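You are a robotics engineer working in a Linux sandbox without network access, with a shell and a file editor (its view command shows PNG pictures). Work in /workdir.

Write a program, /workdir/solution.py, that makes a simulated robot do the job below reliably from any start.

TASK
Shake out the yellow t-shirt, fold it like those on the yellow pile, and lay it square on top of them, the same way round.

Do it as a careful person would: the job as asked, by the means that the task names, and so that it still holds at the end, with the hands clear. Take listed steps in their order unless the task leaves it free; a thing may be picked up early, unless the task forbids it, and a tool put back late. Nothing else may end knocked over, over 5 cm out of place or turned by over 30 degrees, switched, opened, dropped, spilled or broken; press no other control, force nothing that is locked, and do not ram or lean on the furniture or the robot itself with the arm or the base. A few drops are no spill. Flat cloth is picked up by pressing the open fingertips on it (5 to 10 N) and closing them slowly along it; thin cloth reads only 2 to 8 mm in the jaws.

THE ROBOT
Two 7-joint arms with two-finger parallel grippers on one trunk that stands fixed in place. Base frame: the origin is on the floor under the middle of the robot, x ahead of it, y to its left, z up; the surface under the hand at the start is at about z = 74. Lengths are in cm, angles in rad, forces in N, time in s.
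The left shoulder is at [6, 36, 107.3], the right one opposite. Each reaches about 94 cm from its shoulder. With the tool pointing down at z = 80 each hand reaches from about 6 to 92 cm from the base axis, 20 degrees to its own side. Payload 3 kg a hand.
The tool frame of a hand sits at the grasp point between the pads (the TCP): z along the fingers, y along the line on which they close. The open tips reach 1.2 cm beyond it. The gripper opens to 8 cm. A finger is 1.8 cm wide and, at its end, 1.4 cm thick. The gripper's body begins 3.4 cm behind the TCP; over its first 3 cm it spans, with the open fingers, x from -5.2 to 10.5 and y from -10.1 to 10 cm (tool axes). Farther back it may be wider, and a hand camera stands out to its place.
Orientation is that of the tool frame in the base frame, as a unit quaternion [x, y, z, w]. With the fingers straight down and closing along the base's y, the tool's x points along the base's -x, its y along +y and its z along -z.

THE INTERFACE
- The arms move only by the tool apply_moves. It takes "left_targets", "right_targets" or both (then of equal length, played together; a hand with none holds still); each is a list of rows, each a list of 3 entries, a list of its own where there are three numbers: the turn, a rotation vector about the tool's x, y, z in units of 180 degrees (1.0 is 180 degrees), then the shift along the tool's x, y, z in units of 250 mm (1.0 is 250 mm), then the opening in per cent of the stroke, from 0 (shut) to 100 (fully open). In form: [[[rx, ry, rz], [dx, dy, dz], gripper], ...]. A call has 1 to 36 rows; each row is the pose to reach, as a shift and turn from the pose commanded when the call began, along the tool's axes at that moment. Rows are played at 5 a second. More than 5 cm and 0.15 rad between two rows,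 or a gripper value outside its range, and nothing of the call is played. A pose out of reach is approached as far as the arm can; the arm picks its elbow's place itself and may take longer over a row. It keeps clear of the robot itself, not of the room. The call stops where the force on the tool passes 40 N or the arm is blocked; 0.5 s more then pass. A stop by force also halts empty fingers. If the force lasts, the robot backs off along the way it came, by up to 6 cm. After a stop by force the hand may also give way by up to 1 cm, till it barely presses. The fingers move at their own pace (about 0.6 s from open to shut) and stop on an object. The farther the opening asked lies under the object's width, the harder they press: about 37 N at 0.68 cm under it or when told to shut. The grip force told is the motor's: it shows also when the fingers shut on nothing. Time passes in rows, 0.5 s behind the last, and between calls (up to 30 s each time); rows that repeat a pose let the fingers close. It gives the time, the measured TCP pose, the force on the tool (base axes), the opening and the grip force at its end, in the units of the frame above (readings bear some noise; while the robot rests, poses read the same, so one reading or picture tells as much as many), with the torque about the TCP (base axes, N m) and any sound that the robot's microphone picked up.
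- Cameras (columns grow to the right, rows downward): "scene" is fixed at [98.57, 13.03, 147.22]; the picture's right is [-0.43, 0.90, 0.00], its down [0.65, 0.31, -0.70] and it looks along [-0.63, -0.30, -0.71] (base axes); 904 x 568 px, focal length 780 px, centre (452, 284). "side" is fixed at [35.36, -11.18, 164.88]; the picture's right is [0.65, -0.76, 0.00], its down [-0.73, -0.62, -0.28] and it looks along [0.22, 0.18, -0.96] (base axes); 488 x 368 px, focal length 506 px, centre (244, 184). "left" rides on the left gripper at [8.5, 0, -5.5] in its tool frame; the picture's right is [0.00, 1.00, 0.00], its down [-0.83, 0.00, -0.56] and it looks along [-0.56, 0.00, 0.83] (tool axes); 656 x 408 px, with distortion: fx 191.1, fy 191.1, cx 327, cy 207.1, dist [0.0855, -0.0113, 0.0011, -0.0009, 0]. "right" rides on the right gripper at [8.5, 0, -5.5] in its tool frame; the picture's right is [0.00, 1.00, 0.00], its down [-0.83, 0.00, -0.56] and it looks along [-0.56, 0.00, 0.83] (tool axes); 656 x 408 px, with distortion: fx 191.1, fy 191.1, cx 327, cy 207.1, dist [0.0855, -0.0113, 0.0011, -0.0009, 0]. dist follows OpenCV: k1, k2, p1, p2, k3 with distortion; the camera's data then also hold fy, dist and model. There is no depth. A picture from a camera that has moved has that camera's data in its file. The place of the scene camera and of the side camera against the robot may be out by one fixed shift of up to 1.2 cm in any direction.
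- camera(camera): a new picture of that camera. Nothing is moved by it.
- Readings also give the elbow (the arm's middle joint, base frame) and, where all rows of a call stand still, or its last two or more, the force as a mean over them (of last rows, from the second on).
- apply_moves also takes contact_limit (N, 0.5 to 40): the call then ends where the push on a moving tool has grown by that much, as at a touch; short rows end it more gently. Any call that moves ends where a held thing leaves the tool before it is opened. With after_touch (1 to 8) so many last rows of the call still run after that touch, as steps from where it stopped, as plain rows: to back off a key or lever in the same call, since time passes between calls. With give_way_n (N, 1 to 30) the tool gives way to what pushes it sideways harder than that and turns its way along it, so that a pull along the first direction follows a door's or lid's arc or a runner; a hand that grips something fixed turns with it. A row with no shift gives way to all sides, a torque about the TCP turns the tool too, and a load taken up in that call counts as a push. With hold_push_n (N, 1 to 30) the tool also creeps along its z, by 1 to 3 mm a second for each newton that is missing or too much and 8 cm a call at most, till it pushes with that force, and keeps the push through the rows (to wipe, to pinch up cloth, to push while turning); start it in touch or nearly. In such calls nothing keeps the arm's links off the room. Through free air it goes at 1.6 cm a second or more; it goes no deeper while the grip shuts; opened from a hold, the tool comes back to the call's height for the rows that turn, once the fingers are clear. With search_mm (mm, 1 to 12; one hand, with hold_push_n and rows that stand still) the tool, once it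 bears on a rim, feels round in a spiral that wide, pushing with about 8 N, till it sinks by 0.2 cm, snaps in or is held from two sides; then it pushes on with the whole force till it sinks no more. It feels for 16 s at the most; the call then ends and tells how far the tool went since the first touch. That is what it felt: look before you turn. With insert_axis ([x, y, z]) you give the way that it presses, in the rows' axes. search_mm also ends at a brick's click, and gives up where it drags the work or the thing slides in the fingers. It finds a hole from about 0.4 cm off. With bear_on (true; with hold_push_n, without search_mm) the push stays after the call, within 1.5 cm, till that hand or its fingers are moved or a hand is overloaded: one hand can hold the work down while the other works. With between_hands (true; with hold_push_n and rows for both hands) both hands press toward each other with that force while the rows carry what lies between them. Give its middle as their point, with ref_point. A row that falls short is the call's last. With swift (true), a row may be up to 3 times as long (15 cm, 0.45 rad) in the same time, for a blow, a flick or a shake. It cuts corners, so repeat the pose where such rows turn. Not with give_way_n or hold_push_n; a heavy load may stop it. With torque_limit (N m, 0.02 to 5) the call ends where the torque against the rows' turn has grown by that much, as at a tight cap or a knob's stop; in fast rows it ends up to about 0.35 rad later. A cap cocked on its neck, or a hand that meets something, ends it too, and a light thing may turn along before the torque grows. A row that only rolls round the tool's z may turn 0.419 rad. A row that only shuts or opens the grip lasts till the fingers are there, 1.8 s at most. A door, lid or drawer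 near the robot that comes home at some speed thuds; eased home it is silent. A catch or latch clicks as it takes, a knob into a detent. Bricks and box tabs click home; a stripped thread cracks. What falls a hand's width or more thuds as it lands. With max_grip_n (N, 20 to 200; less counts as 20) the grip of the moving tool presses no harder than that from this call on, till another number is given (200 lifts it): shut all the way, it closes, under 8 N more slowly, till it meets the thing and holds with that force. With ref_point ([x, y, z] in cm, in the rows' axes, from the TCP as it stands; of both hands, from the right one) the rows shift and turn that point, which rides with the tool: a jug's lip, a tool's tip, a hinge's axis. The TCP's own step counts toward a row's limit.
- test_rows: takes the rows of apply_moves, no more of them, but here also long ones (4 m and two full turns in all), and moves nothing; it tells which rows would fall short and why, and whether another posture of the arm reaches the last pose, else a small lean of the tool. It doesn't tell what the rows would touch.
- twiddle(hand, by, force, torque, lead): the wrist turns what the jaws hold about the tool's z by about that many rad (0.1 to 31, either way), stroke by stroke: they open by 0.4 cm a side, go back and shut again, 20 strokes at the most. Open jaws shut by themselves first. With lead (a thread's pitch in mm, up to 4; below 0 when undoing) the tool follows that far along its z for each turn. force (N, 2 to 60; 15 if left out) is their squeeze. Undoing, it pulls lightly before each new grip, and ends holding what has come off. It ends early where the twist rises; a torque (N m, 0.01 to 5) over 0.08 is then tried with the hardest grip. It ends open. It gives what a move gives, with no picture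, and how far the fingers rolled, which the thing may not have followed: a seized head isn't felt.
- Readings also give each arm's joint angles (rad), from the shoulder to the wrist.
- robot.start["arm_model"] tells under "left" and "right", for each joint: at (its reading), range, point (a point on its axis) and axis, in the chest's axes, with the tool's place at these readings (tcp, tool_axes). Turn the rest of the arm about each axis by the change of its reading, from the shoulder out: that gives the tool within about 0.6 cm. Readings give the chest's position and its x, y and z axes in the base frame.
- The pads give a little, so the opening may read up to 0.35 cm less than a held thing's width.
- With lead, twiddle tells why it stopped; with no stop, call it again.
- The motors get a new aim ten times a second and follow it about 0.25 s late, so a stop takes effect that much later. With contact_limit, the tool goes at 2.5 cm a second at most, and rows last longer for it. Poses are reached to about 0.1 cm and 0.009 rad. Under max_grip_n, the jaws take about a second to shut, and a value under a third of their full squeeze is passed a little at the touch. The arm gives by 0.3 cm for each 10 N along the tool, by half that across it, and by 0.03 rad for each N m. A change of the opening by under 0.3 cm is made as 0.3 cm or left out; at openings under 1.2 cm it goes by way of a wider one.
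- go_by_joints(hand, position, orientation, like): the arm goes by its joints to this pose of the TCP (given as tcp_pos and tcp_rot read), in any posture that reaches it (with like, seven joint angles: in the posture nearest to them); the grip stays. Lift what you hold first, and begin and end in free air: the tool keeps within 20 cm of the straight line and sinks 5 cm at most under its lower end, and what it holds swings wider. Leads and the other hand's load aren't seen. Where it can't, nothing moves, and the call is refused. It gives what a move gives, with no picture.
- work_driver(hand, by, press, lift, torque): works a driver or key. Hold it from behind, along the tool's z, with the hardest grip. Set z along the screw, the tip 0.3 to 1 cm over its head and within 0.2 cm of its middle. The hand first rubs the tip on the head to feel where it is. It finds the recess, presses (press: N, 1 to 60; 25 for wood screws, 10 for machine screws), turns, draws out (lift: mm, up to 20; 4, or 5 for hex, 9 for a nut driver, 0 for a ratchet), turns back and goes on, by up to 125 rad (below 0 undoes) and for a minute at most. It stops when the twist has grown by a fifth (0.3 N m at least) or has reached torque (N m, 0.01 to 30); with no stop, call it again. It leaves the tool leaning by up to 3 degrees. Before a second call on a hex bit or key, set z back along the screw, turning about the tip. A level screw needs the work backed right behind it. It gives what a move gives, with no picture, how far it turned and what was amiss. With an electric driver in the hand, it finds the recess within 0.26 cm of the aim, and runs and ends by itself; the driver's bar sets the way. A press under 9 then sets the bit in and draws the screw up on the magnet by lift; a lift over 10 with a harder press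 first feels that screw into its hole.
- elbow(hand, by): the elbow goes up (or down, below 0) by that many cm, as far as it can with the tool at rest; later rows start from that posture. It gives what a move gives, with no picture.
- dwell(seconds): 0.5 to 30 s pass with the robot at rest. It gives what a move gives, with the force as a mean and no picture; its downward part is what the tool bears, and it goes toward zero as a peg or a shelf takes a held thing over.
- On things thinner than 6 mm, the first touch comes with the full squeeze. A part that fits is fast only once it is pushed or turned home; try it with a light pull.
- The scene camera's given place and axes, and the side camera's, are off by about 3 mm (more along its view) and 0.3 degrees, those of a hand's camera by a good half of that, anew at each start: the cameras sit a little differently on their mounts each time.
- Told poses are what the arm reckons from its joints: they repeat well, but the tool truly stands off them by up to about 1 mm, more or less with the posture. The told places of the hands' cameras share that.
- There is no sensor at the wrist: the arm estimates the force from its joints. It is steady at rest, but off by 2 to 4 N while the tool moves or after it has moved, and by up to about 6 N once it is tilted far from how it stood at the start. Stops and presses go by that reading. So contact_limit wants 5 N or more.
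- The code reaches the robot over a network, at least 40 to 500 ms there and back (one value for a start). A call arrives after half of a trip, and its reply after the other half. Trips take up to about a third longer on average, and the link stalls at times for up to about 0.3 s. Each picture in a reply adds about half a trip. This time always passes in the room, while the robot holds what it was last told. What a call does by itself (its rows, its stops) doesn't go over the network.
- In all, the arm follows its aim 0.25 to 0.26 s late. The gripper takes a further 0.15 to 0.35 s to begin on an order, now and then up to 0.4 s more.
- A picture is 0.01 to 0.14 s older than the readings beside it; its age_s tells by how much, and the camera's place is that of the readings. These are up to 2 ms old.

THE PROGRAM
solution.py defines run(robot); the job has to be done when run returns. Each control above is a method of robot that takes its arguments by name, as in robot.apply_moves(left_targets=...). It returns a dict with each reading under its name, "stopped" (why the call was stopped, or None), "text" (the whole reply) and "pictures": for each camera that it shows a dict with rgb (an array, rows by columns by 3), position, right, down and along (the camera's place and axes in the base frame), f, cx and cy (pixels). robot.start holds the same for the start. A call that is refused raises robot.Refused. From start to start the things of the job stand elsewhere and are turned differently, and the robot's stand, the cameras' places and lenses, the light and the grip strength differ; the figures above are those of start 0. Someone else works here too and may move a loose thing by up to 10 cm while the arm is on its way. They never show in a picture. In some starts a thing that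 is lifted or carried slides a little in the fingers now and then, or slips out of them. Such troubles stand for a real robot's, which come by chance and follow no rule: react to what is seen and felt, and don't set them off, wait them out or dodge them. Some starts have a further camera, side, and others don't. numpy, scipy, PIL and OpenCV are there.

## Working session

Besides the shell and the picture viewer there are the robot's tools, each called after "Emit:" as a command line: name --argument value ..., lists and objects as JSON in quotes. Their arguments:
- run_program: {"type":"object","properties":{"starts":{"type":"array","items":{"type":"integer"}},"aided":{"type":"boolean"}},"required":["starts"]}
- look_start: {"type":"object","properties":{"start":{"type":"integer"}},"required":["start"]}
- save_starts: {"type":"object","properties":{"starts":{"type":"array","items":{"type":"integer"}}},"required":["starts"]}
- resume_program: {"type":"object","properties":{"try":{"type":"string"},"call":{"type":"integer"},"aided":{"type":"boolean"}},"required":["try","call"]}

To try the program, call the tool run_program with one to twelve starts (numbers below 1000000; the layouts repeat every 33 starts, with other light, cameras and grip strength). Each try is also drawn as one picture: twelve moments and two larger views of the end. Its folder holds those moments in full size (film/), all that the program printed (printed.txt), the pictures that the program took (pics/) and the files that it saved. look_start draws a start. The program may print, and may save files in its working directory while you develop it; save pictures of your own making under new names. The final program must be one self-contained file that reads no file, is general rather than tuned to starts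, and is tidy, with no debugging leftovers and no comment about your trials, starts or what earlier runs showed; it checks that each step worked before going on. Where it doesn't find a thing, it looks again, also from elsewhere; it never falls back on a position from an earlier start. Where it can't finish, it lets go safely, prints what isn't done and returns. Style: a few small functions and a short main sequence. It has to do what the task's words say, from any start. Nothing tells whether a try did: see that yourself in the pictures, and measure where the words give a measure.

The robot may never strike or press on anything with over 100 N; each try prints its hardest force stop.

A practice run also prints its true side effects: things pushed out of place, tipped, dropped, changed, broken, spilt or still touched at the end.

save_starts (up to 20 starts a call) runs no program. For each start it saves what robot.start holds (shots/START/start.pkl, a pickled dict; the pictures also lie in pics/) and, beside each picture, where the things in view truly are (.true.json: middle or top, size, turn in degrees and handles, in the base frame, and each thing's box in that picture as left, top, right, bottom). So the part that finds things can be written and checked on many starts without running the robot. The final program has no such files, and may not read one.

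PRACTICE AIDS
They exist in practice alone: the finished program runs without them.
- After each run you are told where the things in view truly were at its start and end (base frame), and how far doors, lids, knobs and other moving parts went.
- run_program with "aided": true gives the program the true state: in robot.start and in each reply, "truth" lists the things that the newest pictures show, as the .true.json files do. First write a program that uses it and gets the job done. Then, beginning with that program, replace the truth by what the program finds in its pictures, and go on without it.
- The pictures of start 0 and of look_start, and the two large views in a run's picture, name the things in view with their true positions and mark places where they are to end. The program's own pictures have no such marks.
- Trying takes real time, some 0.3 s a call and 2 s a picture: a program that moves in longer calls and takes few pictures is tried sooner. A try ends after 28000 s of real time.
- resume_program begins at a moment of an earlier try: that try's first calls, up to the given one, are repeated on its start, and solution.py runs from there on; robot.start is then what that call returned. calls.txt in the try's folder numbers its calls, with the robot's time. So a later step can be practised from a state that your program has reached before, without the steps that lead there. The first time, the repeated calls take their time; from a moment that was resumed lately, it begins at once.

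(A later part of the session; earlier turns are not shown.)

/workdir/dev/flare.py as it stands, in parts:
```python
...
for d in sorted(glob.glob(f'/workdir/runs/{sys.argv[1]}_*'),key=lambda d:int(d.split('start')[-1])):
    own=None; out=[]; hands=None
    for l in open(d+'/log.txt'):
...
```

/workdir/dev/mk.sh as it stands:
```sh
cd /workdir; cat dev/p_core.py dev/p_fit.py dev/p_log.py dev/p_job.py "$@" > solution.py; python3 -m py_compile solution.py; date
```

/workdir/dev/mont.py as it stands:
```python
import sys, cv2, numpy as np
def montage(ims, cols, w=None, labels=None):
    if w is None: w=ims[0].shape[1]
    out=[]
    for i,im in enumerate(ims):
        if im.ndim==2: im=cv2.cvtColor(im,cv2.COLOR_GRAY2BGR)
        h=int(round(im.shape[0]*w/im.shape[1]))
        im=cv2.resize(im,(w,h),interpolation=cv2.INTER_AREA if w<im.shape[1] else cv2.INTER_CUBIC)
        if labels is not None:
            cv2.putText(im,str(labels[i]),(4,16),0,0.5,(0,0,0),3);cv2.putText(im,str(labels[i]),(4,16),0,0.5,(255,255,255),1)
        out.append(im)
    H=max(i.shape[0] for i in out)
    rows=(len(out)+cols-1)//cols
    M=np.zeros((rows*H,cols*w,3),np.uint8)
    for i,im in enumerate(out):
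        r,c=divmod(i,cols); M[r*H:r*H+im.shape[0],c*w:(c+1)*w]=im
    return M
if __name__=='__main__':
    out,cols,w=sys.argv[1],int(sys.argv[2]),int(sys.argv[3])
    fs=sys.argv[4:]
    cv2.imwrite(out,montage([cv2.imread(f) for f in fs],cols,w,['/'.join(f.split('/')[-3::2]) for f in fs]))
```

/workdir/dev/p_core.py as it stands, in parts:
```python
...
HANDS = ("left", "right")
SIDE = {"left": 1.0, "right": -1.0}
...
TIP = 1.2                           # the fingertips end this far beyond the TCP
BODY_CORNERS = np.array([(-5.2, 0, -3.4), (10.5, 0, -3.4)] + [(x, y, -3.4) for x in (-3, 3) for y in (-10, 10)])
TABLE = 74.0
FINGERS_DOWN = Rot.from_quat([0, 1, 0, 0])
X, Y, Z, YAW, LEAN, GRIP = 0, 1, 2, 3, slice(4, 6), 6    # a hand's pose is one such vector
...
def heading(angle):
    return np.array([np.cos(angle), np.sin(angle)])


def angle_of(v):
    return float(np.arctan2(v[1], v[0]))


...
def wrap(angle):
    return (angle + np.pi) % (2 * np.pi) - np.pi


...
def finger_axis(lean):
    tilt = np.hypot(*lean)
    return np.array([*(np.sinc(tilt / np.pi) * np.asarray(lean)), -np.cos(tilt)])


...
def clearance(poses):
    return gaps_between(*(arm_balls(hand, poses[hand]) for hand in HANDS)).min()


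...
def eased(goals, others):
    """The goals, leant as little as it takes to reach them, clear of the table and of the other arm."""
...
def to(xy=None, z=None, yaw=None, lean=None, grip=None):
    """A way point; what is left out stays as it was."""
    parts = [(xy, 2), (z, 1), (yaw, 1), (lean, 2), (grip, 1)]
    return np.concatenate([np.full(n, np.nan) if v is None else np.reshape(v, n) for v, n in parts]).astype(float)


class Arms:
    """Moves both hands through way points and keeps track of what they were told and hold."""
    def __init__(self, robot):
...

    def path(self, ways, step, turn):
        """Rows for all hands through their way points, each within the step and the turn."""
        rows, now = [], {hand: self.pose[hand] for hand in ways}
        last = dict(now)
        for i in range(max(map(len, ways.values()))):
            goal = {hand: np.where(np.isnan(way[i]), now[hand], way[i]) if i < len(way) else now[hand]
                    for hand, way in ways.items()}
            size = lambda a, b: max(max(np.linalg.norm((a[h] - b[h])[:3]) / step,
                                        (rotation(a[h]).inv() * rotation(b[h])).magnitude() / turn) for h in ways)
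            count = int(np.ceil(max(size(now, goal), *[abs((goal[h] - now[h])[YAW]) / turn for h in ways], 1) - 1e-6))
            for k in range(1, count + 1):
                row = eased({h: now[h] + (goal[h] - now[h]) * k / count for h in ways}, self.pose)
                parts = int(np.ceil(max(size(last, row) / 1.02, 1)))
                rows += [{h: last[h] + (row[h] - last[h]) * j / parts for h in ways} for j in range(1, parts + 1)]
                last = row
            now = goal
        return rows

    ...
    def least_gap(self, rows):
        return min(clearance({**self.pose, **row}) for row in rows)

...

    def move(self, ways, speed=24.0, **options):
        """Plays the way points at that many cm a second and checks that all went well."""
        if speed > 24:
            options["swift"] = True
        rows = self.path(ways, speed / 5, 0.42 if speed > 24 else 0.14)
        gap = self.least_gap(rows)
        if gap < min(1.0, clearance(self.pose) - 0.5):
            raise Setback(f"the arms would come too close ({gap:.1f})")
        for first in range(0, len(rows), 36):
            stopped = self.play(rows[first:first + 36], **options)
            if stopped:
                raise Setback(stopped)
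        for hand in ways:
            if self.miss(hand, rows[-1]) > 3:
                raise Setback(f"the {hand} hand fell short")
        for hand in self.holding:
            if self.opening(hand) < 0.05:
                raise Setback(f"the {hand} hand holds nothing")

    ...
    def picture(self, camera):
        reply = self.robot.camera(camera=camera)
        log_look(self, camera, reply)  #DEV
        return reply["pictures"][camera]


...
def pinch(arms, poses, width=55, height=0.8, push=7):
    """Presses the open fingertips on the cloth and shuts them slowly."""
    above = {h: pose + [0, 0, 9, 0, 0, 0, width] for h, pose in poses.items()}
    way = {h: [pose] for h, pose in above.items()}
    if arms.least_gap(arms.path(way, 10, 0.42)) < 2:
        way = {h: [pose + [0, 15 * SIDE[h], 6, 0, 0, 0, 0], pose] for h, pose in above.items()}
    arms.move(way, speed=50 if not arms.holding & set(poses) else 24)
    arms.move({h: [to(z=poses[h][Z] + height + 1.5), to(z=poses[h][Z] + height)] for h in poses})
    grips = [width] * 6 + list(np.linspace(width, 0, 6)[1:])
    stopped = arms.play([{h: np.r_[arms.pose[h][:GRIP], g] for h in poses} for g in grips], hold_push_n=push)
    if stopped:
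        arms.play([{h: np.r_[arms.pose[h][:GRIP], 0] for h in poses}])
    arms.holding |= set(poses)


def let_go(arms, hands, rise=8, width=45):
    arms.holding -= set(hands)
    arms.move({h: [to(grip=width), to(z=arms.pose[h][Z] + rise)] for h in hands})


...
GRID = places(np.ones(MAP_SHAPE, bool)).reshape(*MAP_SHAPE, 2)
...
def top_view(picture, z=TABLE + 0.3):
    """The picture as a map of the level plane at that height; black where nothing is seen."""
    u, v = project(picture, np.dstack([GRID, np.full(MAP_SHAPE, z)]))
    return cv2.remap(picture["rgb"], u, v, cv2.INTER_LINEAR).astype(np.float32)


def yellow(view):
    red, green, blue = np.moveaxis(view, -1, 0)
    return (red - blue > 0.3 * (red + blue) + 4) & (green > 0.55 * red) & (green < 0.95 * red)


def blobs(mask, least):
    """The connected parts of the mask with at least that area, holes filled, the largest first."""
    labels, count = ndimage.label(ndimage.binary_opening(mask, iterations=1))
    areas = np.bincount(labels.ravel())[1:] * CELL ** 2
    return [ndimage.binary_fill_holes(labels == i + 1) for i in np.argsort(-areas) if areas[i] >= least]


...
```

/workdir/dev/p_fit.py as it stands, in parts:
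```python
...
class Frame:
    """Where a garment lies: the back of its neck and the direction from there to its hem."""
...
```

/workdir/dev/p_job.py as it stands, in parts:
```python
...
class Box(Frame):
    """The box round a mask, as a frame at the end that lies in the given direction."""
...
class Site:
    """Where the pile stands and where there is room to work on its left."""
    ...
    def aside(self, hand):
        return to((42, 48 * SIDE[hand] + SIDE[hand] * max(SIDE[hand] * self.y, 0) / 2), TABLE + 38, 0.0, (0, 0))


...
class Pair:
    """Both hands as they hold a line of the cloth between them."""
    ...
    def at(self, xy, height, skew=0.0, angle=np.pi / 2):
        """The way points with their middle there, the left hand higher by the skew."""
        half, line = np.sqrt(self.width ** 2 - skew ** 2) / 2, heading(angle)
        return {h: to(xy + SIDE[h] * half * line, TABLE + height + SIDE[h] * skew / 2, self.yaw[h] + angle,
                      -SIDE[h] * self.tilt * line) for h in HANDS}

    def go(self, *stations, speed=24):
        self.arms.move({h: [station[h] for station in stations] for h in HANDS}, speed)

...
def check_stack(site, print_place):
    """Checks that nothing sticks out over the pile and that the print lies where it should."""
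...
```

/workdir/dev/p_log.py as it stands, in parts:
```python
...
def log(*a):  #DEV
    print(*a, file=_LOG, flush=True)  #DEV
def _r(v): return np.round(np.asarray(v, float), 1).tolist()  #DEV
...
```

```bash
cd /workdir; python3 - <<'E'
import re
p='dev/p_core.py'; s=open(p).read()
s=s.replace('''    def path(self, ways, step, turn):''','''    def path(self, ways, step, turn, exact=False):''')
s=s.replace('''                row = eased({h: now[h] + (goal[h] - now[h]) * k / count for h in ways}, self.pose)
''','''                row = {h: now[h] + (goal[h] - now[h]) * k / count for h in ways}
                row = row if exact else eased(row, self.pose)
''')
s=s.replace('''    def move(self, ways, speed=24.0, **options):
        """Plays the way points at that many cm a second and checks that all went well."""
        if speed > 24:
            options["swift"] = True
        rows = self.path(ways, speed / 5, 0.42 if speed > 24 else 0.14)
        gap = self.least_gap(rows)
        if gap < min(1.0, clearance(self.pose) - 0.5):''','''    def move(self, ways, speed=24.0, exact=False):
        """Plays the way points at that many cm a second, leaning where needed unless exact, and checks that all went well."""
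        options = {"swift": True} if speed > 24 else {}
        rows = self.path(ways, speed / 5, 0.42 if speed > 24 else 0.14, exact)
        gap = self.least_gap(rows)
        if gap < min(LEAST_GAP, clearance(self.pose) - 0.5):''')
s=s.replace('''TABLE = 74.0
''','''LEAST_GAP = -5.0
TABLE = 74.0
''')
s=s.replace('''    arms.move({h: [to(z=poses[h][Z] + height + 1.5), to(z=poses[h][Z] + height)] for h in poses})
''','''    arms.move({h: [pose + [0, 0, height + up, 0, 0, 0, width] for up in (1.5, 0)] for h, pose in poses.items()}, exact=True)
''')
open(p,'w').write(s)
E
cat > dev/h2.py <<'E'


def strip_at_start(robot):
    view = top_view(robot.start["pictures"]["right"], TABLE + 0.8)
    found = [Box(b, heading(-np.pi / 2)) for b in blobs(yellow(view) & (GRID[..., X] < 100) & (abs(GRID[..., Y]) < 70), 600)]
    strip = max(found, key=lambda b: b.length)
    log("strip", _r(strip.neck), round(strip.angle, 2), _r([strip.width, strip.length]))
    return strip


def stub_site(arms, x, y):
    site = Site.__new__(Site)
    site.arms, site.height, site.pile_covered, site.y = arms, 3.6, True, 15
    site.pile = Box.__new__(Box); Frame.__init__(site.pile, (x + 11.35, y), np.pi)
    site.pile.width, site.pile.length, site.pile.middle = 20.4, 22.7, np.array([x, y])
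    log("pile", [x, y], 3.142, [20.4, 22.7])
    return site


def lift_middle(arms, strip, half=5.3, close=0.0, push=8, width=75, peel=14):
    tilt, line, poses = 0.38, -strip.sideways, {}
    for hand in HANDS:
        spot = strip.middle + 0.3 * strip.down + SIDE[hand] * half * line
        lean = -SIDE[hand] * tilt * line
        poses[hand] = np.r_[np.r_[spot, TABLE] - TIP * finger_axis(lean), angle_of(line) - np.pi * (hand == "left"), lean, 0]
    pinch(arms, poses, width=width, push=push, height=1.2)
    pair = Pair(arms, tilt=tilt)
    wide, stations = pair.width, []
    for back, up, share in ((0.35 * peel, 12, 1), (peel, 25, 1), (peel, 28, 1)):
        pair.width = wide - share * close
        stations.append(pair.at(pair.middle - back * strip.down, up, angle=pair.angle))
    pair.go(*stations)
    pair = Pair(arms, pair.width, tilt); pair.wide = wide
    return pair


def lay_on_pile(pair, pile, height):
    def station(down, up):
        return pair.at(pile.at((0, down)), height + up, angle=pair.angle + turn)

    turn = wrap(pile.angle - np.pi / 2 - pair.angle)
    first = -4
    way = pile.at((0, first)) - pair.middle
    pair.arms.picture("scene")
    pair.go(*[pair.at(pair.middle + s * way, height + 28, angle=pair.angle + s * turn) for s in np.linspace(0, 1, 7)[1:]])
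    pair.go(station(first, 26), station(first, 26), station(first, 26))
    pair.arms.picture("scene")
    stations = [station(first, 23), station(first + 8, 17)]
    pair.width = pair.wide
    pair.go(*stations, station(pile.length - 1.3, 3.7), speed=15)
    let_go(pair.arms, HANDS, width=50)


def probe(arms):
    arms.move({"right": [to((45, -5), TABLE + 20)], "left": [to((55, 40), TABLE + 25)]}, speed=50)
    for x, y in ((53.5, 27), (60, 22), (66, 25)):
        poses = {}
        for h in HANDS:
            lean = -SIDE[h] * 0.38 * np.array([1., 0])
            poses[h] = np.r_[np.r_[x + SIDE[h] * 5.2, y, TABLE + 2] - TIP * finger_axis(lean), -np.pi * (h == "left"), lean, 75]
        try:
            if x < 55: arms.move({h: [p + [0, 12 * SIDE[h], 6, 0, 0, 0, 0]] for h, p in poses.items()}, speed=50)
            arms.move({h: [p] for h, p in poses.items()}, exact=True)
        except Setback as e:
            log("SETBACK", e)
        log("PROBE", x, y, clearance(poses), arms.reply["left_elbow"], arms.reply["right_elbow"], arms.reply["left_joint angles"], arms.reply["right_joint angles"], arms.reply["text"][-300:])
        arms.picture("scene")


def run(robot):
    arms = Arms(robot)
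    strip = strip_at_start(robot)
    site = stub_site(arms, *((60.6, -23.4) if strip.neck[1] > -10 else (53.5, -18)))
    height = 3.6 if strip.neck[1] > -10 else 0
    site.height = height
    try:
        pair = lift_middle(arms, strip, **OPTS)
        lay_on_pile(pair, site.pile, height)
        arms.move({"left": [site.aside("left")]}, speed=50)
        check_stack(site, np.array([0, 14]))
    except Setback as e:
        log("SETBACK", e)
    if PROBE: probe(arms)
E
cat > /tmp/o.py <<'E'
OPTS, PROBE = dict(), True
E
sh dev/mk.sh dev/h2.py /tmp/o.py
```

```text
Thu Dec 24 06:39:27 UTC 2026
```

Emit:
resume_program --try "025_start24" --call 56 --aided true

```text
start 24: the program ran to its end; ended at 175 s after 22 calls; force stops 0; side effects: none; picture: runs/028_start24/film.png
truly, at the start (base frame, cm): yellow t-shirt middle [64.1, 21.4, 77.0], its own corners (two of the hem, then the upper outer ends) [[56.1, 20.5, 74.2], [64.1, 18.4, 74.5], [66.1, 13.0, 74.1], [55.7, 27.7, 74.1]], the middle of its top edge [74.2, 22.7, 74.9], 18% lying open; folded yellow t-shirt middle [61.0, -23.3, 77.1], turned -89.0 degrees; folded yellow t-shirt middle [61.8, -22.8, 75.0], turned -91.0 degrees; potted nerve plant middle [44.0, 66.5, 77.3], turned -90.0 degrees
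truly, at the end (base frame, cm): yellow t-shirt middle [59.8, -23.1, 79.4], its own corners (two of the hem, then the upper outer ends) [[70.4, -17.5, 78.8], [72.2, -30.7, 79.3], [64.5, -22.4, 78.7], [66.5, -25.0, 79.0]], the middle of its top edge [71.8, -24.0, 78.5], 28% lying open; potted nerve plant middle [44.0, 66.5, 77.3], turned -90.0 degrees
```

```bash
cd /workdir; cat runs/028*/log.txt | cut -c1-300; python3 dev/flare.py 028
```

```text
strip [53.4, -6.5] 1.58 [20.5, 48.2]
pile [60.6, -23.4] 3.142 [20.4, 22.7]
[1] t=134.3 w=4 n=8 g4 swift l:[58.8, 18.0, 84.1] y-3.13 L-0.44,-0.04 F[-0.9, -0.4, 1.2] o5.97 q[0.2, 0.1, 0.1, -2.9] r:[47.5, 17.7, 84.1] y0.01 L0.51,0.08 F[1.6, -1.1, -0.6] o5.97 q[0.8, 0.2, -1.1, 1.8] 
[2] t=136.3 w=20 n=3 g1 l:[58.6, 17.9, 76.4] y-3.13 L-0.38,-0.00 F[3.4, 2.5, 0.8] o5.97 q[0.2, 0.1, 0.1, -2.9] r:[47.5, 17.8, 76.3] y0.01 L0.38,0.00 F[1.9, -1.4, 0.2] o5.97 q[0.7, 0.2, -1.0, 1.7] 
[3] t=145.8 w=201 n=11 g1 hold_push_n l:[58.3, 17.9, 75.9] y-3.13 L-0.38,-0.01 F[3.9, 1.0, 6.8] o0.55 q[0.2, 0.1, 0.1, -2.9] r:[47.9, 17.9, 75.9] y0.01 L0.38,0.00 F[2.1, -3.8, 11.0] o0.62 q[0.7, 0.2, -1.0, 1.7] 
[4] t=148.8 w=257 n=8 g4 l:[58.7, 4.0, 101.7] y-3.13 L-0.41,-0.10 F[0.2, 0.1, -0.7] o0.55 q[0.3, 0.2, 0.2, -2.7] r:[48.0, 3.8, 101.5] y0.01 L0.46,0.15 F[0.9, -1.2, -1.1] o0.62 q[0.5, 0.3, -0.6, 1.2] 
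[5] look scene own [[58.7, 5.9, 79.5], [47.3, 5.5, 77.4], [54.1, 5.0, 86.0], [51.5, 3.7, 84.9]] neck [52.8, 2.4, 78.5] open 0.09 top 102.7{} PILE[([61.0, -23.3], -89.0), ([61.8, -22.8], -91.0)]
[6] t=153.5 w=346 n=19 g4 l:[76.2, -18.1, 105.1] y-1.56 L0.30,-0.58 F[2.2, 0.2, -1.3] o0.51 q[0.6, 0.0, 0.4, -1.1] r:[76.0, -28.5, 105.2] y1.58 L-0.00,0.38 F[2.3, -1.6, -0.6] o0.62 q[0.0, -0.0, 0.4, -1.7] 
[7] t=155.2 w=374 n=5 g7 l:[76.2, -18.1, 103.1] y-1.56 L0.29,-0.57 F[2.5, -1.9, -0.5] o0.51 q[0.6, 0.0, 0.4, -1.1] r:[76.0, -28.6, 103.1] y1.58 L-0.00,0.38 F[1.4, -1.3, -0.3] o0.62 q[0.0, -0.0, 0.4, -1.7] 
[8] look scene own [[75.0, -20.9, 81.0], [74.9, -29.5, 78.8], [76.6, -23.5, 87.3], [77.8, -25.9, 86.6]] neck [79.2, -24.7, 80.0] open 0.09 top 104.3{} PILE[([61.0, -23.3], -89.0), ([61.8, -22.8], -91.0)]
[9] t=159.0 w=457 n=15 g7 l:[50.7, -18.1, 81.1] y-1.56 L0.00,-0.38 F[5.0, 0.3, 0.2] o0.51 q[0.8, 0.1, 0.5, -1.1] r:[50.7, -28.7, 80.9] y1.58 L-0.00,0.38 F[3.8, 0.6, 2.8] o0.62 q[-0.0, 0.2, 0.9, -2.3] 
[10] t=161.4 w=487 n=3 g7 l:[50.8, -18.1, 89.0] y-1.56 L0.00,-0.38 F[0.9, 0.2, -0.4] o4.02 q[0.8, 0.1, 0.5, -1.1] r:[50.6, -28.7, 88.9] y1.58 L-0.00,0.38 F[2.0, -0.6, -0.7] o4.02 q[-0.0, 0.1, 0.7, -2.1] 
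[11] t=163.6 w=489 n=8 g15 swift l:[42.2, 55.5, 111.7] y0.00 L0.00,0.00 F[1.5, -0.6, 0.3] o4.02 q[0.0, -0.4, -0.2, -0.3] 
[12] t=165.3 w=492 n=4 g51 swift r:[62.6, -23.5, 109.7] y0.00 L-0.20,0.00 F[2.1, -0.1, -1.0] o8.0 q[0.2, -0.0, 0.0, 0.2] 
[13] look right own [[70.4, -17.5, 78.8], [72.2, -30.7, 79.3], [64.5, -22.4, 78.7], [66.5, -25.0, 79.0]] neck [71.8, -24.0, 78.5] open 0.28 top 82.0{} PILE[([61.0, -23.3], -89.0), ([61.8, -22.8], -91.0)]
stack [-2.2, -1.0] [0.7, 1.3] 466 [-0.5, -0.2]
[14] look scene own [[70.4, -17.5, 78.8], [72.2, -30.7, 79.3], [64.5, -22.4, 78.7], [66.5, -25.0, 79.0]] neck [71.8, -24.0, 78.5] open 0.28 top 82.0{} PILE[([61.0, -23.3], -89.0), ([61.8, -22.8], -91.0)]
[15] t=167.9 w=498 n=4 g25 swift r:[45.0, -5.1, 93.5] y0.00 L-0.20,0.00 F[0.8, -0.2, -1.4] o8.0 q[0.4, 0.2, 0.1, 0.6] l:[55.1, 40.1, 98.7] y0.00 L0.00,0.00 F[0.5, 1.5, 0.5] o4.02 q[0.2, -0.3, -0.0, -0.1] 
[16] t=170.6 w=501 n=8 g11 swift l:[59.2, 39.1, 82.8] y-3.14 L-0.38,0.00 F[1.1, -0.2, 0.9] o6.08 q[-0.1, 0.0, -0.0, -3.2] r:[47.8, 14.9, 82.7] y0.00 L0.38,0.00 F[0.5, -0.8, -0.2] o6.01 q[1.0, -0.1, -0.6, 1.5] 
[17] t=171.9 w=502 n=3 g0 l:[59.1, 27.1, 76.8] y-3.14 L-0.38,0.00 F[2.1, 0.9, 0.3] o6.08 q[0.1, 0.1, 0.0, -3.0] r:[47.8, 26.8, 76.6] y0.00 L0.38,0.00 F[1.8, -0.5, -0.7] o6.01 q[1.0, -0.0, -0.5, 1.4] 
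PROBE 53.5 27 0.21821917196314544 [31.71, 33.19, 127.21] [21.78, -9.29, 117.59] [0.087, 0.66, 0.065, 1.916, 0.017, 0.951, -3.004] [1.042, 0.995, -0.028, 1.388, -0.527, 0.628, 1.438] 0.527, 0.628, 1.438]
right_elbow: [21.78, -9.29, 117.59]
left joints allow a turn about the tool's z of: [1.222, -4.887]
right joints allow a turn about the tool's z of: [1.222, -5.236]
chest position: [0.0, -0.02, 107.32]
chest axes: [[1.0, -0.0001, -0.0001], [0.0001, 1.0, 0.0], [0.0001, 0.0, 1.0]]
[18] look scene own [[70.4, -17.5, 78.8], [72.2, -30.7, 79.3], [64.5, -22.4, 78.7], [66.5, -25.0, 79.0]] neck [71.8, -24.0, 78.5] open 0.28 top 82.0{} PILE[]
[19] t=173.2 w=506 n=2 g-2 l:[65.6, 22.0, 76.8] y-3.14 L-0.38,0.00 F[0.0, 1.6, -0.3] o6.08 q[0.1, 0.1, 0.0, -2.9] r:[54.3, 21.9, 76.7] y0.00 L0.38,0.00 F[0.8, -0.7, 0.4] o6.01 q[0.9, -0.0, -0.5, 1.3] 
PROBE 60 22 -1.6740613435615348 [34.69, 31.38, 122.3] [24.71, -11.39, 117.99] [0.133, 0.84, 0.091, 1.576, 0.01, 1.11, -2.939] [0.93, 0.981, -0.035, 1.426, -0.524, 0.562, 1.335] .524, 0.562, 1.335]
right_elbow: [24.71, -11.39, 117.99]
left joints allow a turn about the tool's z of: [1.047, -5.411]
right joints allow a turn about the tool's z of: [1.396, -5.236]
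chest position: [0.0, -0.03, 107.32]
chest axes: [[1.0, -0.0002, 0.0], [0.0002, 1.0, 0.0001], [0.0, -0.0001, 1.0]]
[20] look scene own [[70.4, -17.5, 78.8], [72.2, -30.7, 79.3], [64.5, -22.4, 78.7], [66.5, -25.0, 79.0]] neck [71.8, -24.0, 78.5] open 0.28 top 82.0{} PILE[([61.8, -22.8], -91.0)]
[21] t=174.5 w=509 n=2 g-4 l:[71.6, 25.1, 76.8] y-3.14 L-0.38,0.00 F[1.3, 0.3, 1.1] o6.08 q[0.1, 0.1, -0.0, -3.0] r:[60.3, 24.9, 76.6] y0.00 L0.38,0.00 F[1.2, -2.2, -0.7] o6.01 q[0.9, 0.0, -0.4, 1.2] 
PROBE 66 25 -4.346149205218991 [37.0, 32.4, 117.12] [26.71, -10.89, 110.5] [0.094, 1.012, 0.08, 1.246, -0.01, 1.271, -2.985] [0.878, 1.216, 0.007, 0.983, -0.447, 0.745, 1.18] 0.983, -0.447, 0.745, 1.18]
right_elbow: [26.71, -10.89, 110.5]
left joints allow a turn about the tool's z of: [0.698, -5.411]
right joints allow a turn about the tool's z of: [1.047, -4.887]
chest position: [0.0, -0.02, 107.32]
chest axes: [[1.0, 0.0, -0.0001], [0.0, 1.0, 0.0], [0.0001, 0.0, 1.0]]
[22] look scene own [[70.4, -17.5, 78.8], [72.2, -30.7, 79.3], [64.5, -22.4, 78.7], [66.5, -25.0, 79.0]] neck [71.8, -24.0, 78.5] open 0.28 top 82.0{} PILE[]Traceback (most recent call last):
  File "/workdir/dev/flare.py", line 15, in <module>
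    p=np.vstack([own,neck])[:,:2]-n
                     ^^^^
NameError: name 'neck' is not defined
```

```bash
cd /workdir; python3 dev/mont.py viz/a.png 3 640 runs/028_start24/c005_scene.png runs/028_start24/c008_scene.png runs/028_start24/c014_scene.png runs/028_start24/c018_scene.png runs/028_start24/c020_scene.png runs/028_start24/c022_scene.png; Z=78.8 BOX=18,18,0.1 python3 dev/tv.py viz/b.png 2 runs/025_start24/c069_right.png runs/028_start24/c013_right.png
```

```text
(no output)
```

View /workdir/viz/a.png

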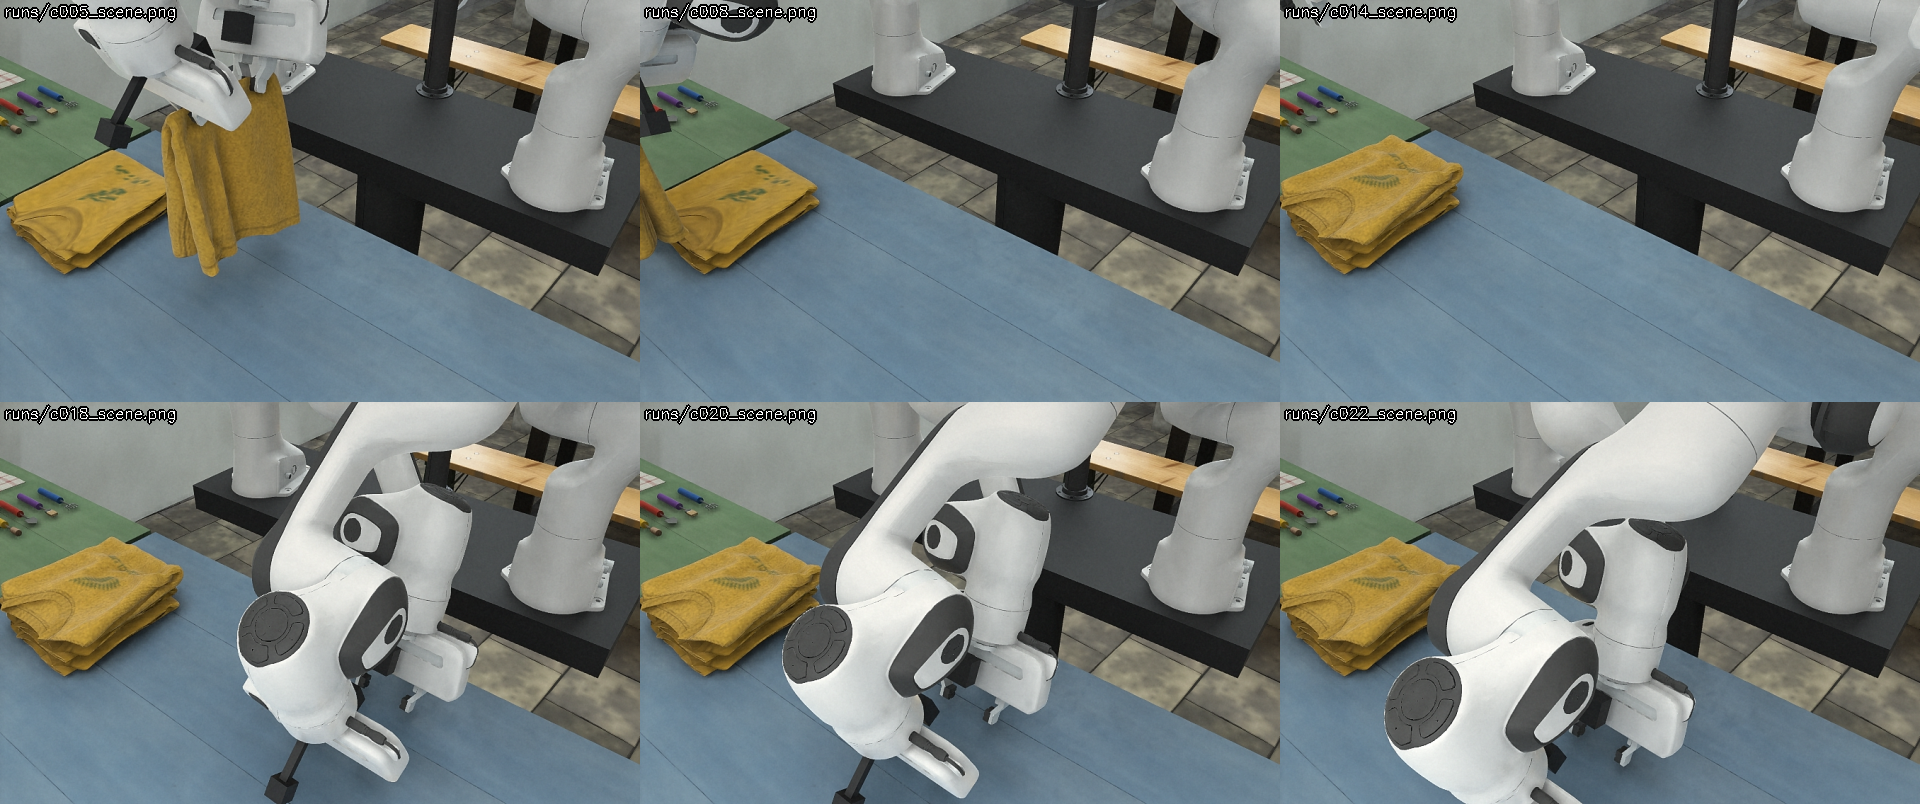

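View /workdir/viz/b.png

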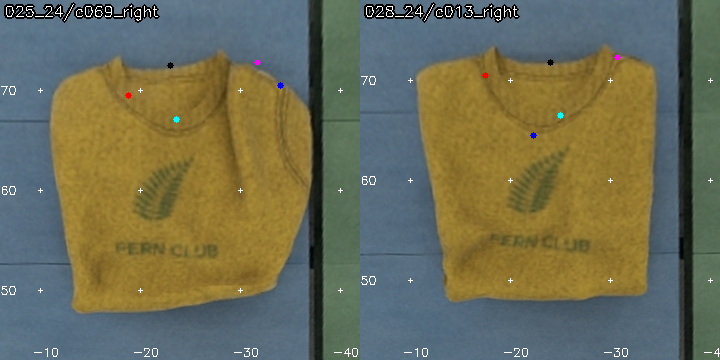

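```bash
cd /workdir; cat >> dev/h2.py <<'E'


def side_look(arms, site):
    """low views of the stack"""
    arms.move({"right": [to(site.pile.middle + [0, 26], TABLE + 24, np.pi / 2, (0, -0.2), 100), to(z=TABLE + 9)]}, speed=50)
    arms.picture("right")
E
cat > /tmp/o.py <<'E'
OPTS, PROBE = dict(close=3.5), False
E
sh dev/mk.sh dev/h2.py /tmp/o.py; sed -i 's/    own=None; out=\[\]; hands=None/    own=np.zeros((4,3)); neck=np.zeros(3); out=[]; hands=None/' dev/flare.py
```

```text
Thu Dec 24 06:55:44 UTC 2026
```

Emit:
resume_program --try "025_start24" --call 56 --aided true

```text
start 24: the program ran to its end; ended at 164 s after 14 calls; force stops 0; side effects: none; picture: runs/029_start24/film.png
truly, at the start (base frame, cm): yellow t-shirt middle [64.1, 21.4, 77.0], its own corners (two of the hem, then the upper outer ends) [[56.1, 20.5, 74.2], [64.1, 18.4, 74.5], [66.1, 13.0, 74.1], [55.7, 27.7, 74.1]], the middle of its top edge [74.2, 22.7, 74.9], 18% lying open; folded yellow t-shirt middle [61.0, -23.3, 77.1], turned -89.0 degrees; folded yellow t-shirt middle [61.8, -22.8, 75.0], turned -91.0 degrees; potted nerve plant middle [44.0, 66.5, 77.3], turned -90.0 degrees
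truly, at the end (base frame, cm): yellow t-shirt middle [59.5, -23.8, 79.7], its own corners (two of the hem, then the upper outer ends) [[68.9, -20.8, 78.4], [71.2, -31.2, 79.6], [64.6, -24.8, 79.5], [64.5, -25.8, 81.6]], the middle of its top edge [71.0, -26.0, 78.4], 26% lying open; folded yellow t-shirt middle [61.0, -23.3, 77.1], turned -89.0 degrees; folded yellow t-shirt middle [61.8, -22.8, 75.0], turned -91.0 degrees; potted nerve plant middle [44.0, 66.5, 77.3], turned -90.0 degrees; potted moss middle [44.0, 74.0, 76.5], turned -90.0 degrees; glasshouse roof middle [54.0, 74.0, 77.3], turned -90.0 degrees
```

```bash
cd /workdir; cat runs/029*/log.txt | cut -c1-250; python3 dev/flare.py 028; python3 dev/flare.py 029; Z=79.5 BOX=18,18,0.1 python3 dev/tv.py viz/b.png 2 runs/028_start24/c013_right.png runs/029_start24/c013_right.png
```

```text
strip [53.4, -6.5] 1.58 [20.5, 48.2]
pile [60.6, -23.4] 3.142 [20.4, 22.7]
[1] t=134.0 w=3 n=8 g4 swift l:[58.7, 17.9, 84.1] y-3.13 L-0.44,-0.04 F[1.1, -1.2, 0.8] o5.97 q[0.2, 0.1, 0.1, -2.9] r:[47.5, 17.8, 84.2] y0.01 L0.51,0.08 F[0.9, -1.3, 0.0] o5.97 q[0.8, 0.2, -1.1, 1.8] 
[2] t=136.0 w=22 n=3 g1 l:[58.7, 18.0, 76.4] y-3.13 L-0.38,-0.00 F[0.2, 0.1, 0.6] o5.97 q[0.2, 0.1, 0.1, -2.9] r:[47.5, 17.8, 76.3] y0.01 L0.38,0.00 F[2.5, -1.6, 1.5] o5.97 q[0.7, 0.2, -1.0, 1.7] 
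[3] t=144.8 w=138 n=11 g1 hold_push_n l:[58.4, 17.9, 75.9] y-3.13 L-0.38,-0.00 F[0.9, -1.8, 8.5] o0.62 q[0.2, 0.1, 0.1, -2.9] r:[47.9, 17.9, 75.9] y0.01 L0.38,0.01 F[3.4, -2.0, 10.1] o0.62 q[0.7, 0.2, -1.0, 1.7] 
[4] t=147.3 w=166 n=8 g4 l:[56.9, 4.1, 101.7] y-3.13 L-0.49,-0.12 F[0.4, -0.9, -0.9] o0.62 q[0.3, 0.2, 0.2, -2.7] r:[49.7, 3.9, 101.6] y0.01 L0.52,0.13 F[0.7, 0.6, -0.2] o0.62 q[0.5, 0.2, -0.7, 1.3] 
[5] look scene own [[55.7, 7.5, 79.9], [49.8, 7.1, 77.7], [53.7, 6.6, 86.0], [51.7, 2.3, 86.1]] neck [54.0, -0.7, 78.9] open 0.1 top 103.0{} PILE[([61.0, -23.3], -89.0), ([61.8, -22.8], -91.0)]
[6] t=152.0 w=225 n=19 g4 l:[76.0, -19.7, 105.2] y-1.56 L0.36,-0.63 F[1.1, 0.0, -2.4] o0.55 q[0.6, 0.0, 0.4, -1.2] r:[75.8, -26.9, 105.3] y1.58 L-0.00,0.39 F[2.1, -0.9, -0.8] o0.62 q[0.0, -0.0, 0.4, -1.7] 
[7] t=153.9 w=260 n=6 g4 l:[76.0, -19.8, 103.2] y-1.56 L0.34,-0.62 F[-0.3, -0.7, -0.6] o0.55 q[0.6, 0.0, 0.4, -1.2] r:[75.8, -27.0, 103.3] y1.58 L-0.00,0.39 F[2.6, -2.1, 0.4] o0.62 q[0.0, -0.0, 0.4, -1.7] 
[8] look scene own [[74.4, -21.7, 81.4], [74.4, -28.1, 79.1], [73.4, -23.9, 87.2], [76.9, -25.5, 87.1]] neck [78.2, -23.8, 80.6] open 0.09 top 104.7{} PILE[([61.0, -23.3], -89.0), ([61.8, -22.8], -91.0)]
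[9] t=157.8 w=337 n=15 g4 l:[50.5, -18.1, 81.2] y-1.56 L-0.00,-0.38 F[2.8, -0.5, 3.1] o0.55 q[0.8, 0.1, 0.5, -1.2] r:[50.4, -28.7, 81.0] y1.58 L0.00,0.38 F[3.9, -0.1, 0.8] o0.62 q[-0.0, 0.2, 0.9, -2.2] 
[10] t=159.6 w=363 n=3 g7 l:[50.6, -18.0, 89.1] y-1.56 L-0.00,-0.38 F[2.6, -1.2, 0.5] o4.06 q[0.8, 0.1, 0.5, -1.1] r:[50.4, -28.7, 88.9] y1.58 L0.00,0.38 F[1.5, -0.2, -1.3] o4.02 q[-0.0, 0.1, 0.7, -2.1] 
[11] t=161.9 w=367 n=8 g16 swift l:[42.0, 55.6, 111.7] y0.00 L0.00,0.00 F[1.2, -0.5, 1.4] o4.06 q[0.0, -0.5, -0.2, -0.3] 
[12] t=163.7 w=369 n=4 g51 swift r:[62.5, -23.5, 109.8] y0.00 L-0.20,0.00 F[0.7, -0.9, -0.7] o8.0 q[0.2, 0.0, 0.0, 0.2] 
[13] look right own [[68.9, -20.8, 78.4], [71.2, -31.2, 79.6], [64.6, -24.8, 79.5], [64.5, -25.8, 81.6]] neck [71.0, -26.0, 78.4] open 0.26 top 82.6{} PILE[([61.0, -23.3], -89.0), ([61.8, -22.8], -91.0)]
stack [0.1, -0.8] [1.2, 1.5] 466 [0.0, -0.3]
[14] look scene own [[68.9, -20.8, 78.4], [71.2, -31.2, 79.6], [64.6, -24.8, 79.5], [64.5, -25.8, 81.6]] neck [71.0, -26.0, 78.4] open 0.26 top 82.6{} PILE[([61.0, -23.3], -89.0), ([61.8, -22.8], -91.0)]
28_start24
   strip u [53.3 53.3 53.3 53.3 53.3] v [7. 7. 7. 7. 7.] [20.5, 48.2]
   hang  u [-2.  -1.6 -1.1  0.2  1.5] dx [ 5.4 -6.1  0.8 -1.9 -0.6] dz [22.1 24.2 15.6 16.7 23.1]
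   hang  u [-2.5  6.1  0.1  2.5  1.3] dx [-1.1 -1.2  0.5  1.7  3.1] dz [22.1 24.3 15.8 16.5 23.1]
   laid  u [-5.9  7.3 -1.   1.6  0.6] v [ 1.6 -0.2  7.5  5.5  0.2] top 82.0 [-2.2, -1.0] [0.7, 1.3] 466 
29_start24
   strip u [53.3 53.3 53.3 53.3 53.3] v [7. 7. 7. 7. 7.] [20.5, 48.2]
   hang  u [-3.5 -3.1 -2.6  1.7  4.7] dx [ 2.4 -3.5  0.4 -1.6  0.7] dz [21.8 24.  15.7 15.6 22.8]
   hang  u [-1.7  4.7  0.5  2.1  0.4] dx [-1.5 -1.5 -2.5  1.   2.3] dz [21.8 24.2 16.  16.2 22.7]
   laid  u [-2.6  7.8  1.4  2.4  2.6] v [3.1 0.8 7.4 7.5 1. ] top 82.6 [0.1, -0.8] [1.2, 1.5] 466 [
```

View /workdir/viz/b.png

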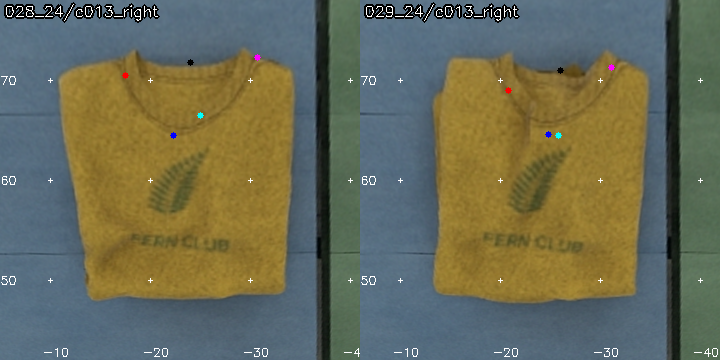

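```bash
cd /workdir; python3 - <<'E'
p='dev/h2.py'; s=open(p).read()
s=s.replace('''    if PROBE: probe(arms)
''','''    side_look(arms, site)
''')
s=s[:s.index('def side_look')]+'''def side_look(arms, site):
    """low views of the stack"""
    m = site.pile.middle
    arms.move({"right": [to(m + [0, 22], TABLE + 26, -np.pi / 2, (0, 0), 100), to(m + [0, 19], TABLE + 7, lean=(0, -0.3))]}, speed=50)
    arms.picture("right")
    arms.move({"right": [to(z=TABLE + 22), to(m + [-3, 5], TABLE + 24, 0, (-0.2, 0))]}, speed=50)
    arms.picture("right")
    arms.move({"right": [to(m + [-3, -5])]}, speed=50)
    arms.picture("right")
'''
s=s.replace("    pair.arms.picture(\"scene\")\n","")
open(p,'w').write(s)
E
cat > /tmp/o.py <<'E'
OPTS, PROBE = dict(close=1.8), False
E
sh dev/mk.sh dev/h2.py /tmp/o.py
```

```text
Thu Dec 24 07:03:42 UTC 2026
```

Emit:
resume_program --try "025_start24" --call 56 --aided true

```text
start 24: the program ran to its end; ended at 171 s after 18 calls; force stops 0; side effects: none; picture: runs/030_start24/film.png
truly, at the start (base frame, cm): yellow t-shirt middle [64.1, 21.4, 77.0], its own corners (two of the hem, then the upper outer ends) [[56.1, 20.5, 74.2], [64.1, 18.4, 74.5], [66.1, 13.0, 74.1], [55.7, 27.7, 74.1]], the middle of its top edge [74.2, 22.7, 74.9], 18% lying open; folded yellow t-shirt middle [61.0, -23.3, 77.1], turned -89.0 degrees; folded yellow t-shirt middle [61.8, -22.8, 75.0], turned -91.0 degrees; potted nerve plant middle [44.0, 66.5, 77.3], turned -90.0 degrees
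truly, at the end (base frame, cm): yellow t-shirt middle [59.6, -23.2, 79.5], its own corners (two of the hem, then the upper outer ends) [[69.9, -19.7, 79.3], [71.7, -29.5, 79.3], [64.4, -22.8, 79.6], [66.8, -24.9, 79.1]], the middle of its top edge [71.7, -24.1, 79.0], 27% lying open; folded yellow t-shirt middle [61.0, -23.3, 77.1], turned -89.0 degrees; folded yellow t-shirt middle [61.8, -22.8, 75.0], turned -91.0 degrees; potted nerve plant middle [44.0, 66.5, 77.3], turned -90.0 degrees; potted moss middle [44.0, 74.0, 76.5], turned -90.0 degrees; glasshouse roof middle [54.0, 74.0, 77.3], turned -90.0 degrees
```

```bash
cd /workdir; cat runs/030*/log.txt | cut -c1-220; ls runs/030*/*.png; Z=79.5 BOX=18,18,0.1 python3 dev/tv.py viz/b.png 3 runs/028_start24/c013_right.png runs/030_start24/c011_right.png runs/029_start24/c013_right.png; python3 dev/mont.py viz/a.png 2 980 runs/030_start24/c01[4-9]_right.png runs/030_start24/c012_scene.png
```

```text
strip [53.4, -6.5] 1.58 [20.5, 48.2]
pile [60.6, -23.4] 3.142 [20.4, 22.7]
[1] t=134.3 w=4 n=8 g4 swift l:[58.8, 18.0, 84.1] y-3.13 L-0.44,-0.04 F[-0.9, -0.4, 1.2] o5.97 q[0.2, 0.1, 0.1, -2.9] r:[47.5, 17.7, 84.1] y0.01 L0.51,0.08 F[1.6, -1.1, -0.6] o5.97 q[0.8, 0.2, -1.1, 1.8] 
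[2] t=136.3 w=13 n=3 g1 l:[58.7, 17.9, 76.4] y-3.13 L-0.38,-0.00 F[2.9, 1.6, 1.1] o5.97 q[0.2, 0.1, 0.1, -2.9] r:[47.5, 17.8, 76.3] y0.01 L0.38,0.00 F[1.9, -1.0, 0.2] o5.97 q[0.7, 0.2, -1.0, 1.7] 
[3] t=145.6 w=102 n=11 g1 hold_push_n l:[58.4, 17.9, 75.8] y-3.13 L-0.38,-0.01 F[1.9, 1.8, 8.1] o0.55 q[0.2, 0.1, 0.1, -2.9] r:[47.9, 17.9, 75.9] y0.01 L0.39,0.01 F[3.2, -2.7, 9.9] o0.62 q[0.7, 0.2, -1.0, 1.7] 
[4] t=148.6 w=131 n=8 g4 l:[57.8, 4.0, 101.6] y-3.13 L-0.44,-0.11 F[-0.4, -0.8, 0.2] o0.55 q[0.3, 0.2, 0.2, -2.7] r:[49.0, 3.9, 101.6] y0.01 L0.48,0.15 F[1.4, -0.8, -0.7] o0.62 q[0.5, 0.3, -0.6, 1.2] 
[5] t=153.1 w=186 n=19 g4 l:[76.1, -18.9, 105.1] y-1.56 L0.33,-0.60 F[0.6, 0.4, -3.2] o0.51 q[0.6, 0.1, 0.3, -1.1] r:[76.0, -27.6, 105.2] y1.57 L0.00,0.38 F[1.5, -1.4, 0.3] o0.62 q[-0.0, 0.1, 0.4, -1.7] 
[6] t=155.6 w=211 n=5 g6 l:[76.1, -18.9, 103.1] y-1.56 L0.32,-0.59 F[1.3, -0.9, 1.2] o0.51 q[0.6, 0.1, 0.4, -1.1] r:[76.1, -27.6, 103.3] y1.57 L0.00,0.38 F[1.1, -1.9, 0.0] o0.62 q[-0.0, 0.1, 0.4, -1.7] 
[7] t=159.2 w=273 n=15 g5 l:[50.6, -18.1, 81.0] y-1.56 L-0.00,-0.38 F[2.0, -1.2, 0.5] o0.51 q[0.7, 0.1, 0.5, -1.1] r:[50.6, -28.8, 81.1] y1.57 L0.00,0.38 F[2.8, -0.1, 1.7] o0.62 q[-0.1, 0.2, 0.8, -2.2] 
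[8] t=161.8 w=307 n=3 g7 l:[50.6, -18.1, 88.9] y-1.56 L-0.00,-0.38 F[1.0, -1.8, -0.8] o4.02 q[0.8, 0.1, 0.4, -1.1] r:[50.6, -28.7, 89.0] y1.57 L0.00,0.38 F[2.0, -0.8, 0.1] o4.02 q[-0.1, 0.2, 0.7, -2.0] 
[9] t=164.1 w=309 n=8 g16 swift l:[42.0, 55.4, 111.8] y0.00 L0.00,0.00 F[3.1, 0.6, -0.9] o4.02 q[-0.0, -0.4, -0.2, -0.3] 
[10] t=165.9 w=313 n=4 g51 swift r:[62.7, -23.3, 109.8] y0.00 L-0.20,0.00 F[1.0, 0.5, -1.3] o8.0 q[0.2, 0.1, 0.0, 0.2] 
[11] look right own [[69.9, -19.7, 79.3], [71.7, -29.5, 79.3], [64.4, -22.8, 79.6], [66.8, -24.9, 79.1]] neck [71.7, -24.1, 79.0] open 0.27 top 81.7{} PILE[([61.0, -23.3], -89.0), ([61.8, -22.8], -91.0)]
stack [-1.4, -1.3] [0.7, 1.3] 497 [-0.6, -0.2]
[12] look scene own [[69.9, -19.7, 79.3], [71.7, -29.5, 79.3], [64.4, -22.8, 79.6], [66.8, -24.9, 79.1]] neck [71.7, -24.1, 79.0] open 0.27 top 81.7{} PILE[([61.0, -23.3], -89.0), ([61.8, -22.8], -91.0)]
[13] t=168.1 w=319 n=6 g40 swift r:[60.6, -4.3, 80.8] y-1.57 L0.00,-0.30 F[1.4, -0.4, 0.5] o8.0 q[1.2, -0.7, 0.4, 2.0] 
[14] look right own [[69.9, -19.7, 79.3], [71.7, -29.5, 79.3], [64.4, -22.8, 79.6], [66.8, -24.9, 79.1]] neck [71.7, -24.1, 79.0] open 0.27 top 81.7{} PILE[([61.8, -22.8], -91.0), ([61.0, -23.3], -89.0)]
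[15] t=170.2 w=323 n=6 g39 swift r:[57.6, -18.3, 97.7] y0.00 L-0.20,0.00 F[0.3, 0.1, -0.8] o8.0 q[0.5, -0.2, 0.1, 0.2] 
[16] look right own [[69.9, -19.7, 79.3], [71.7, -29.5, 79.3], [64.4, -22.8, 79.6], [66.8, -24.9, 79.1]] neck [71.7, -24.1, 79.0] open 0.27 top 81.7{} PILE[([61.0, -23.3], -89.0), ([61.8, -22.8], -91.0)]
[17] t=171.2 w=325 n=1 g52 swift r:[57.7, -28.3, 97.7] y0.00 L-0.20,0.00 F[1.0, 0.4, -0.3] o8.0 q[0.4, -0.2, 0.1, 0.1] 
[18] look right own [[69.9, -19.7, 79.3], [71.7, -29.5, 79.3], [64.4, -22.8, 79.6], [66.8, -24.9, 79.1]] neck [71.7, -24.1, 79.0] open 0.27 top 81.7{} PILE[([61.0, -23.3], -89.0), ([61.8, -22.8], -91.0)]
runs/030_start24/c011_right.png
runs/030_start24/c012_scene.png
runs/030_start24/c014_right.png
runs/030_start24/c016_right.png
runs/030_start24/c018_right.png
runs/030_start24/film.png
```

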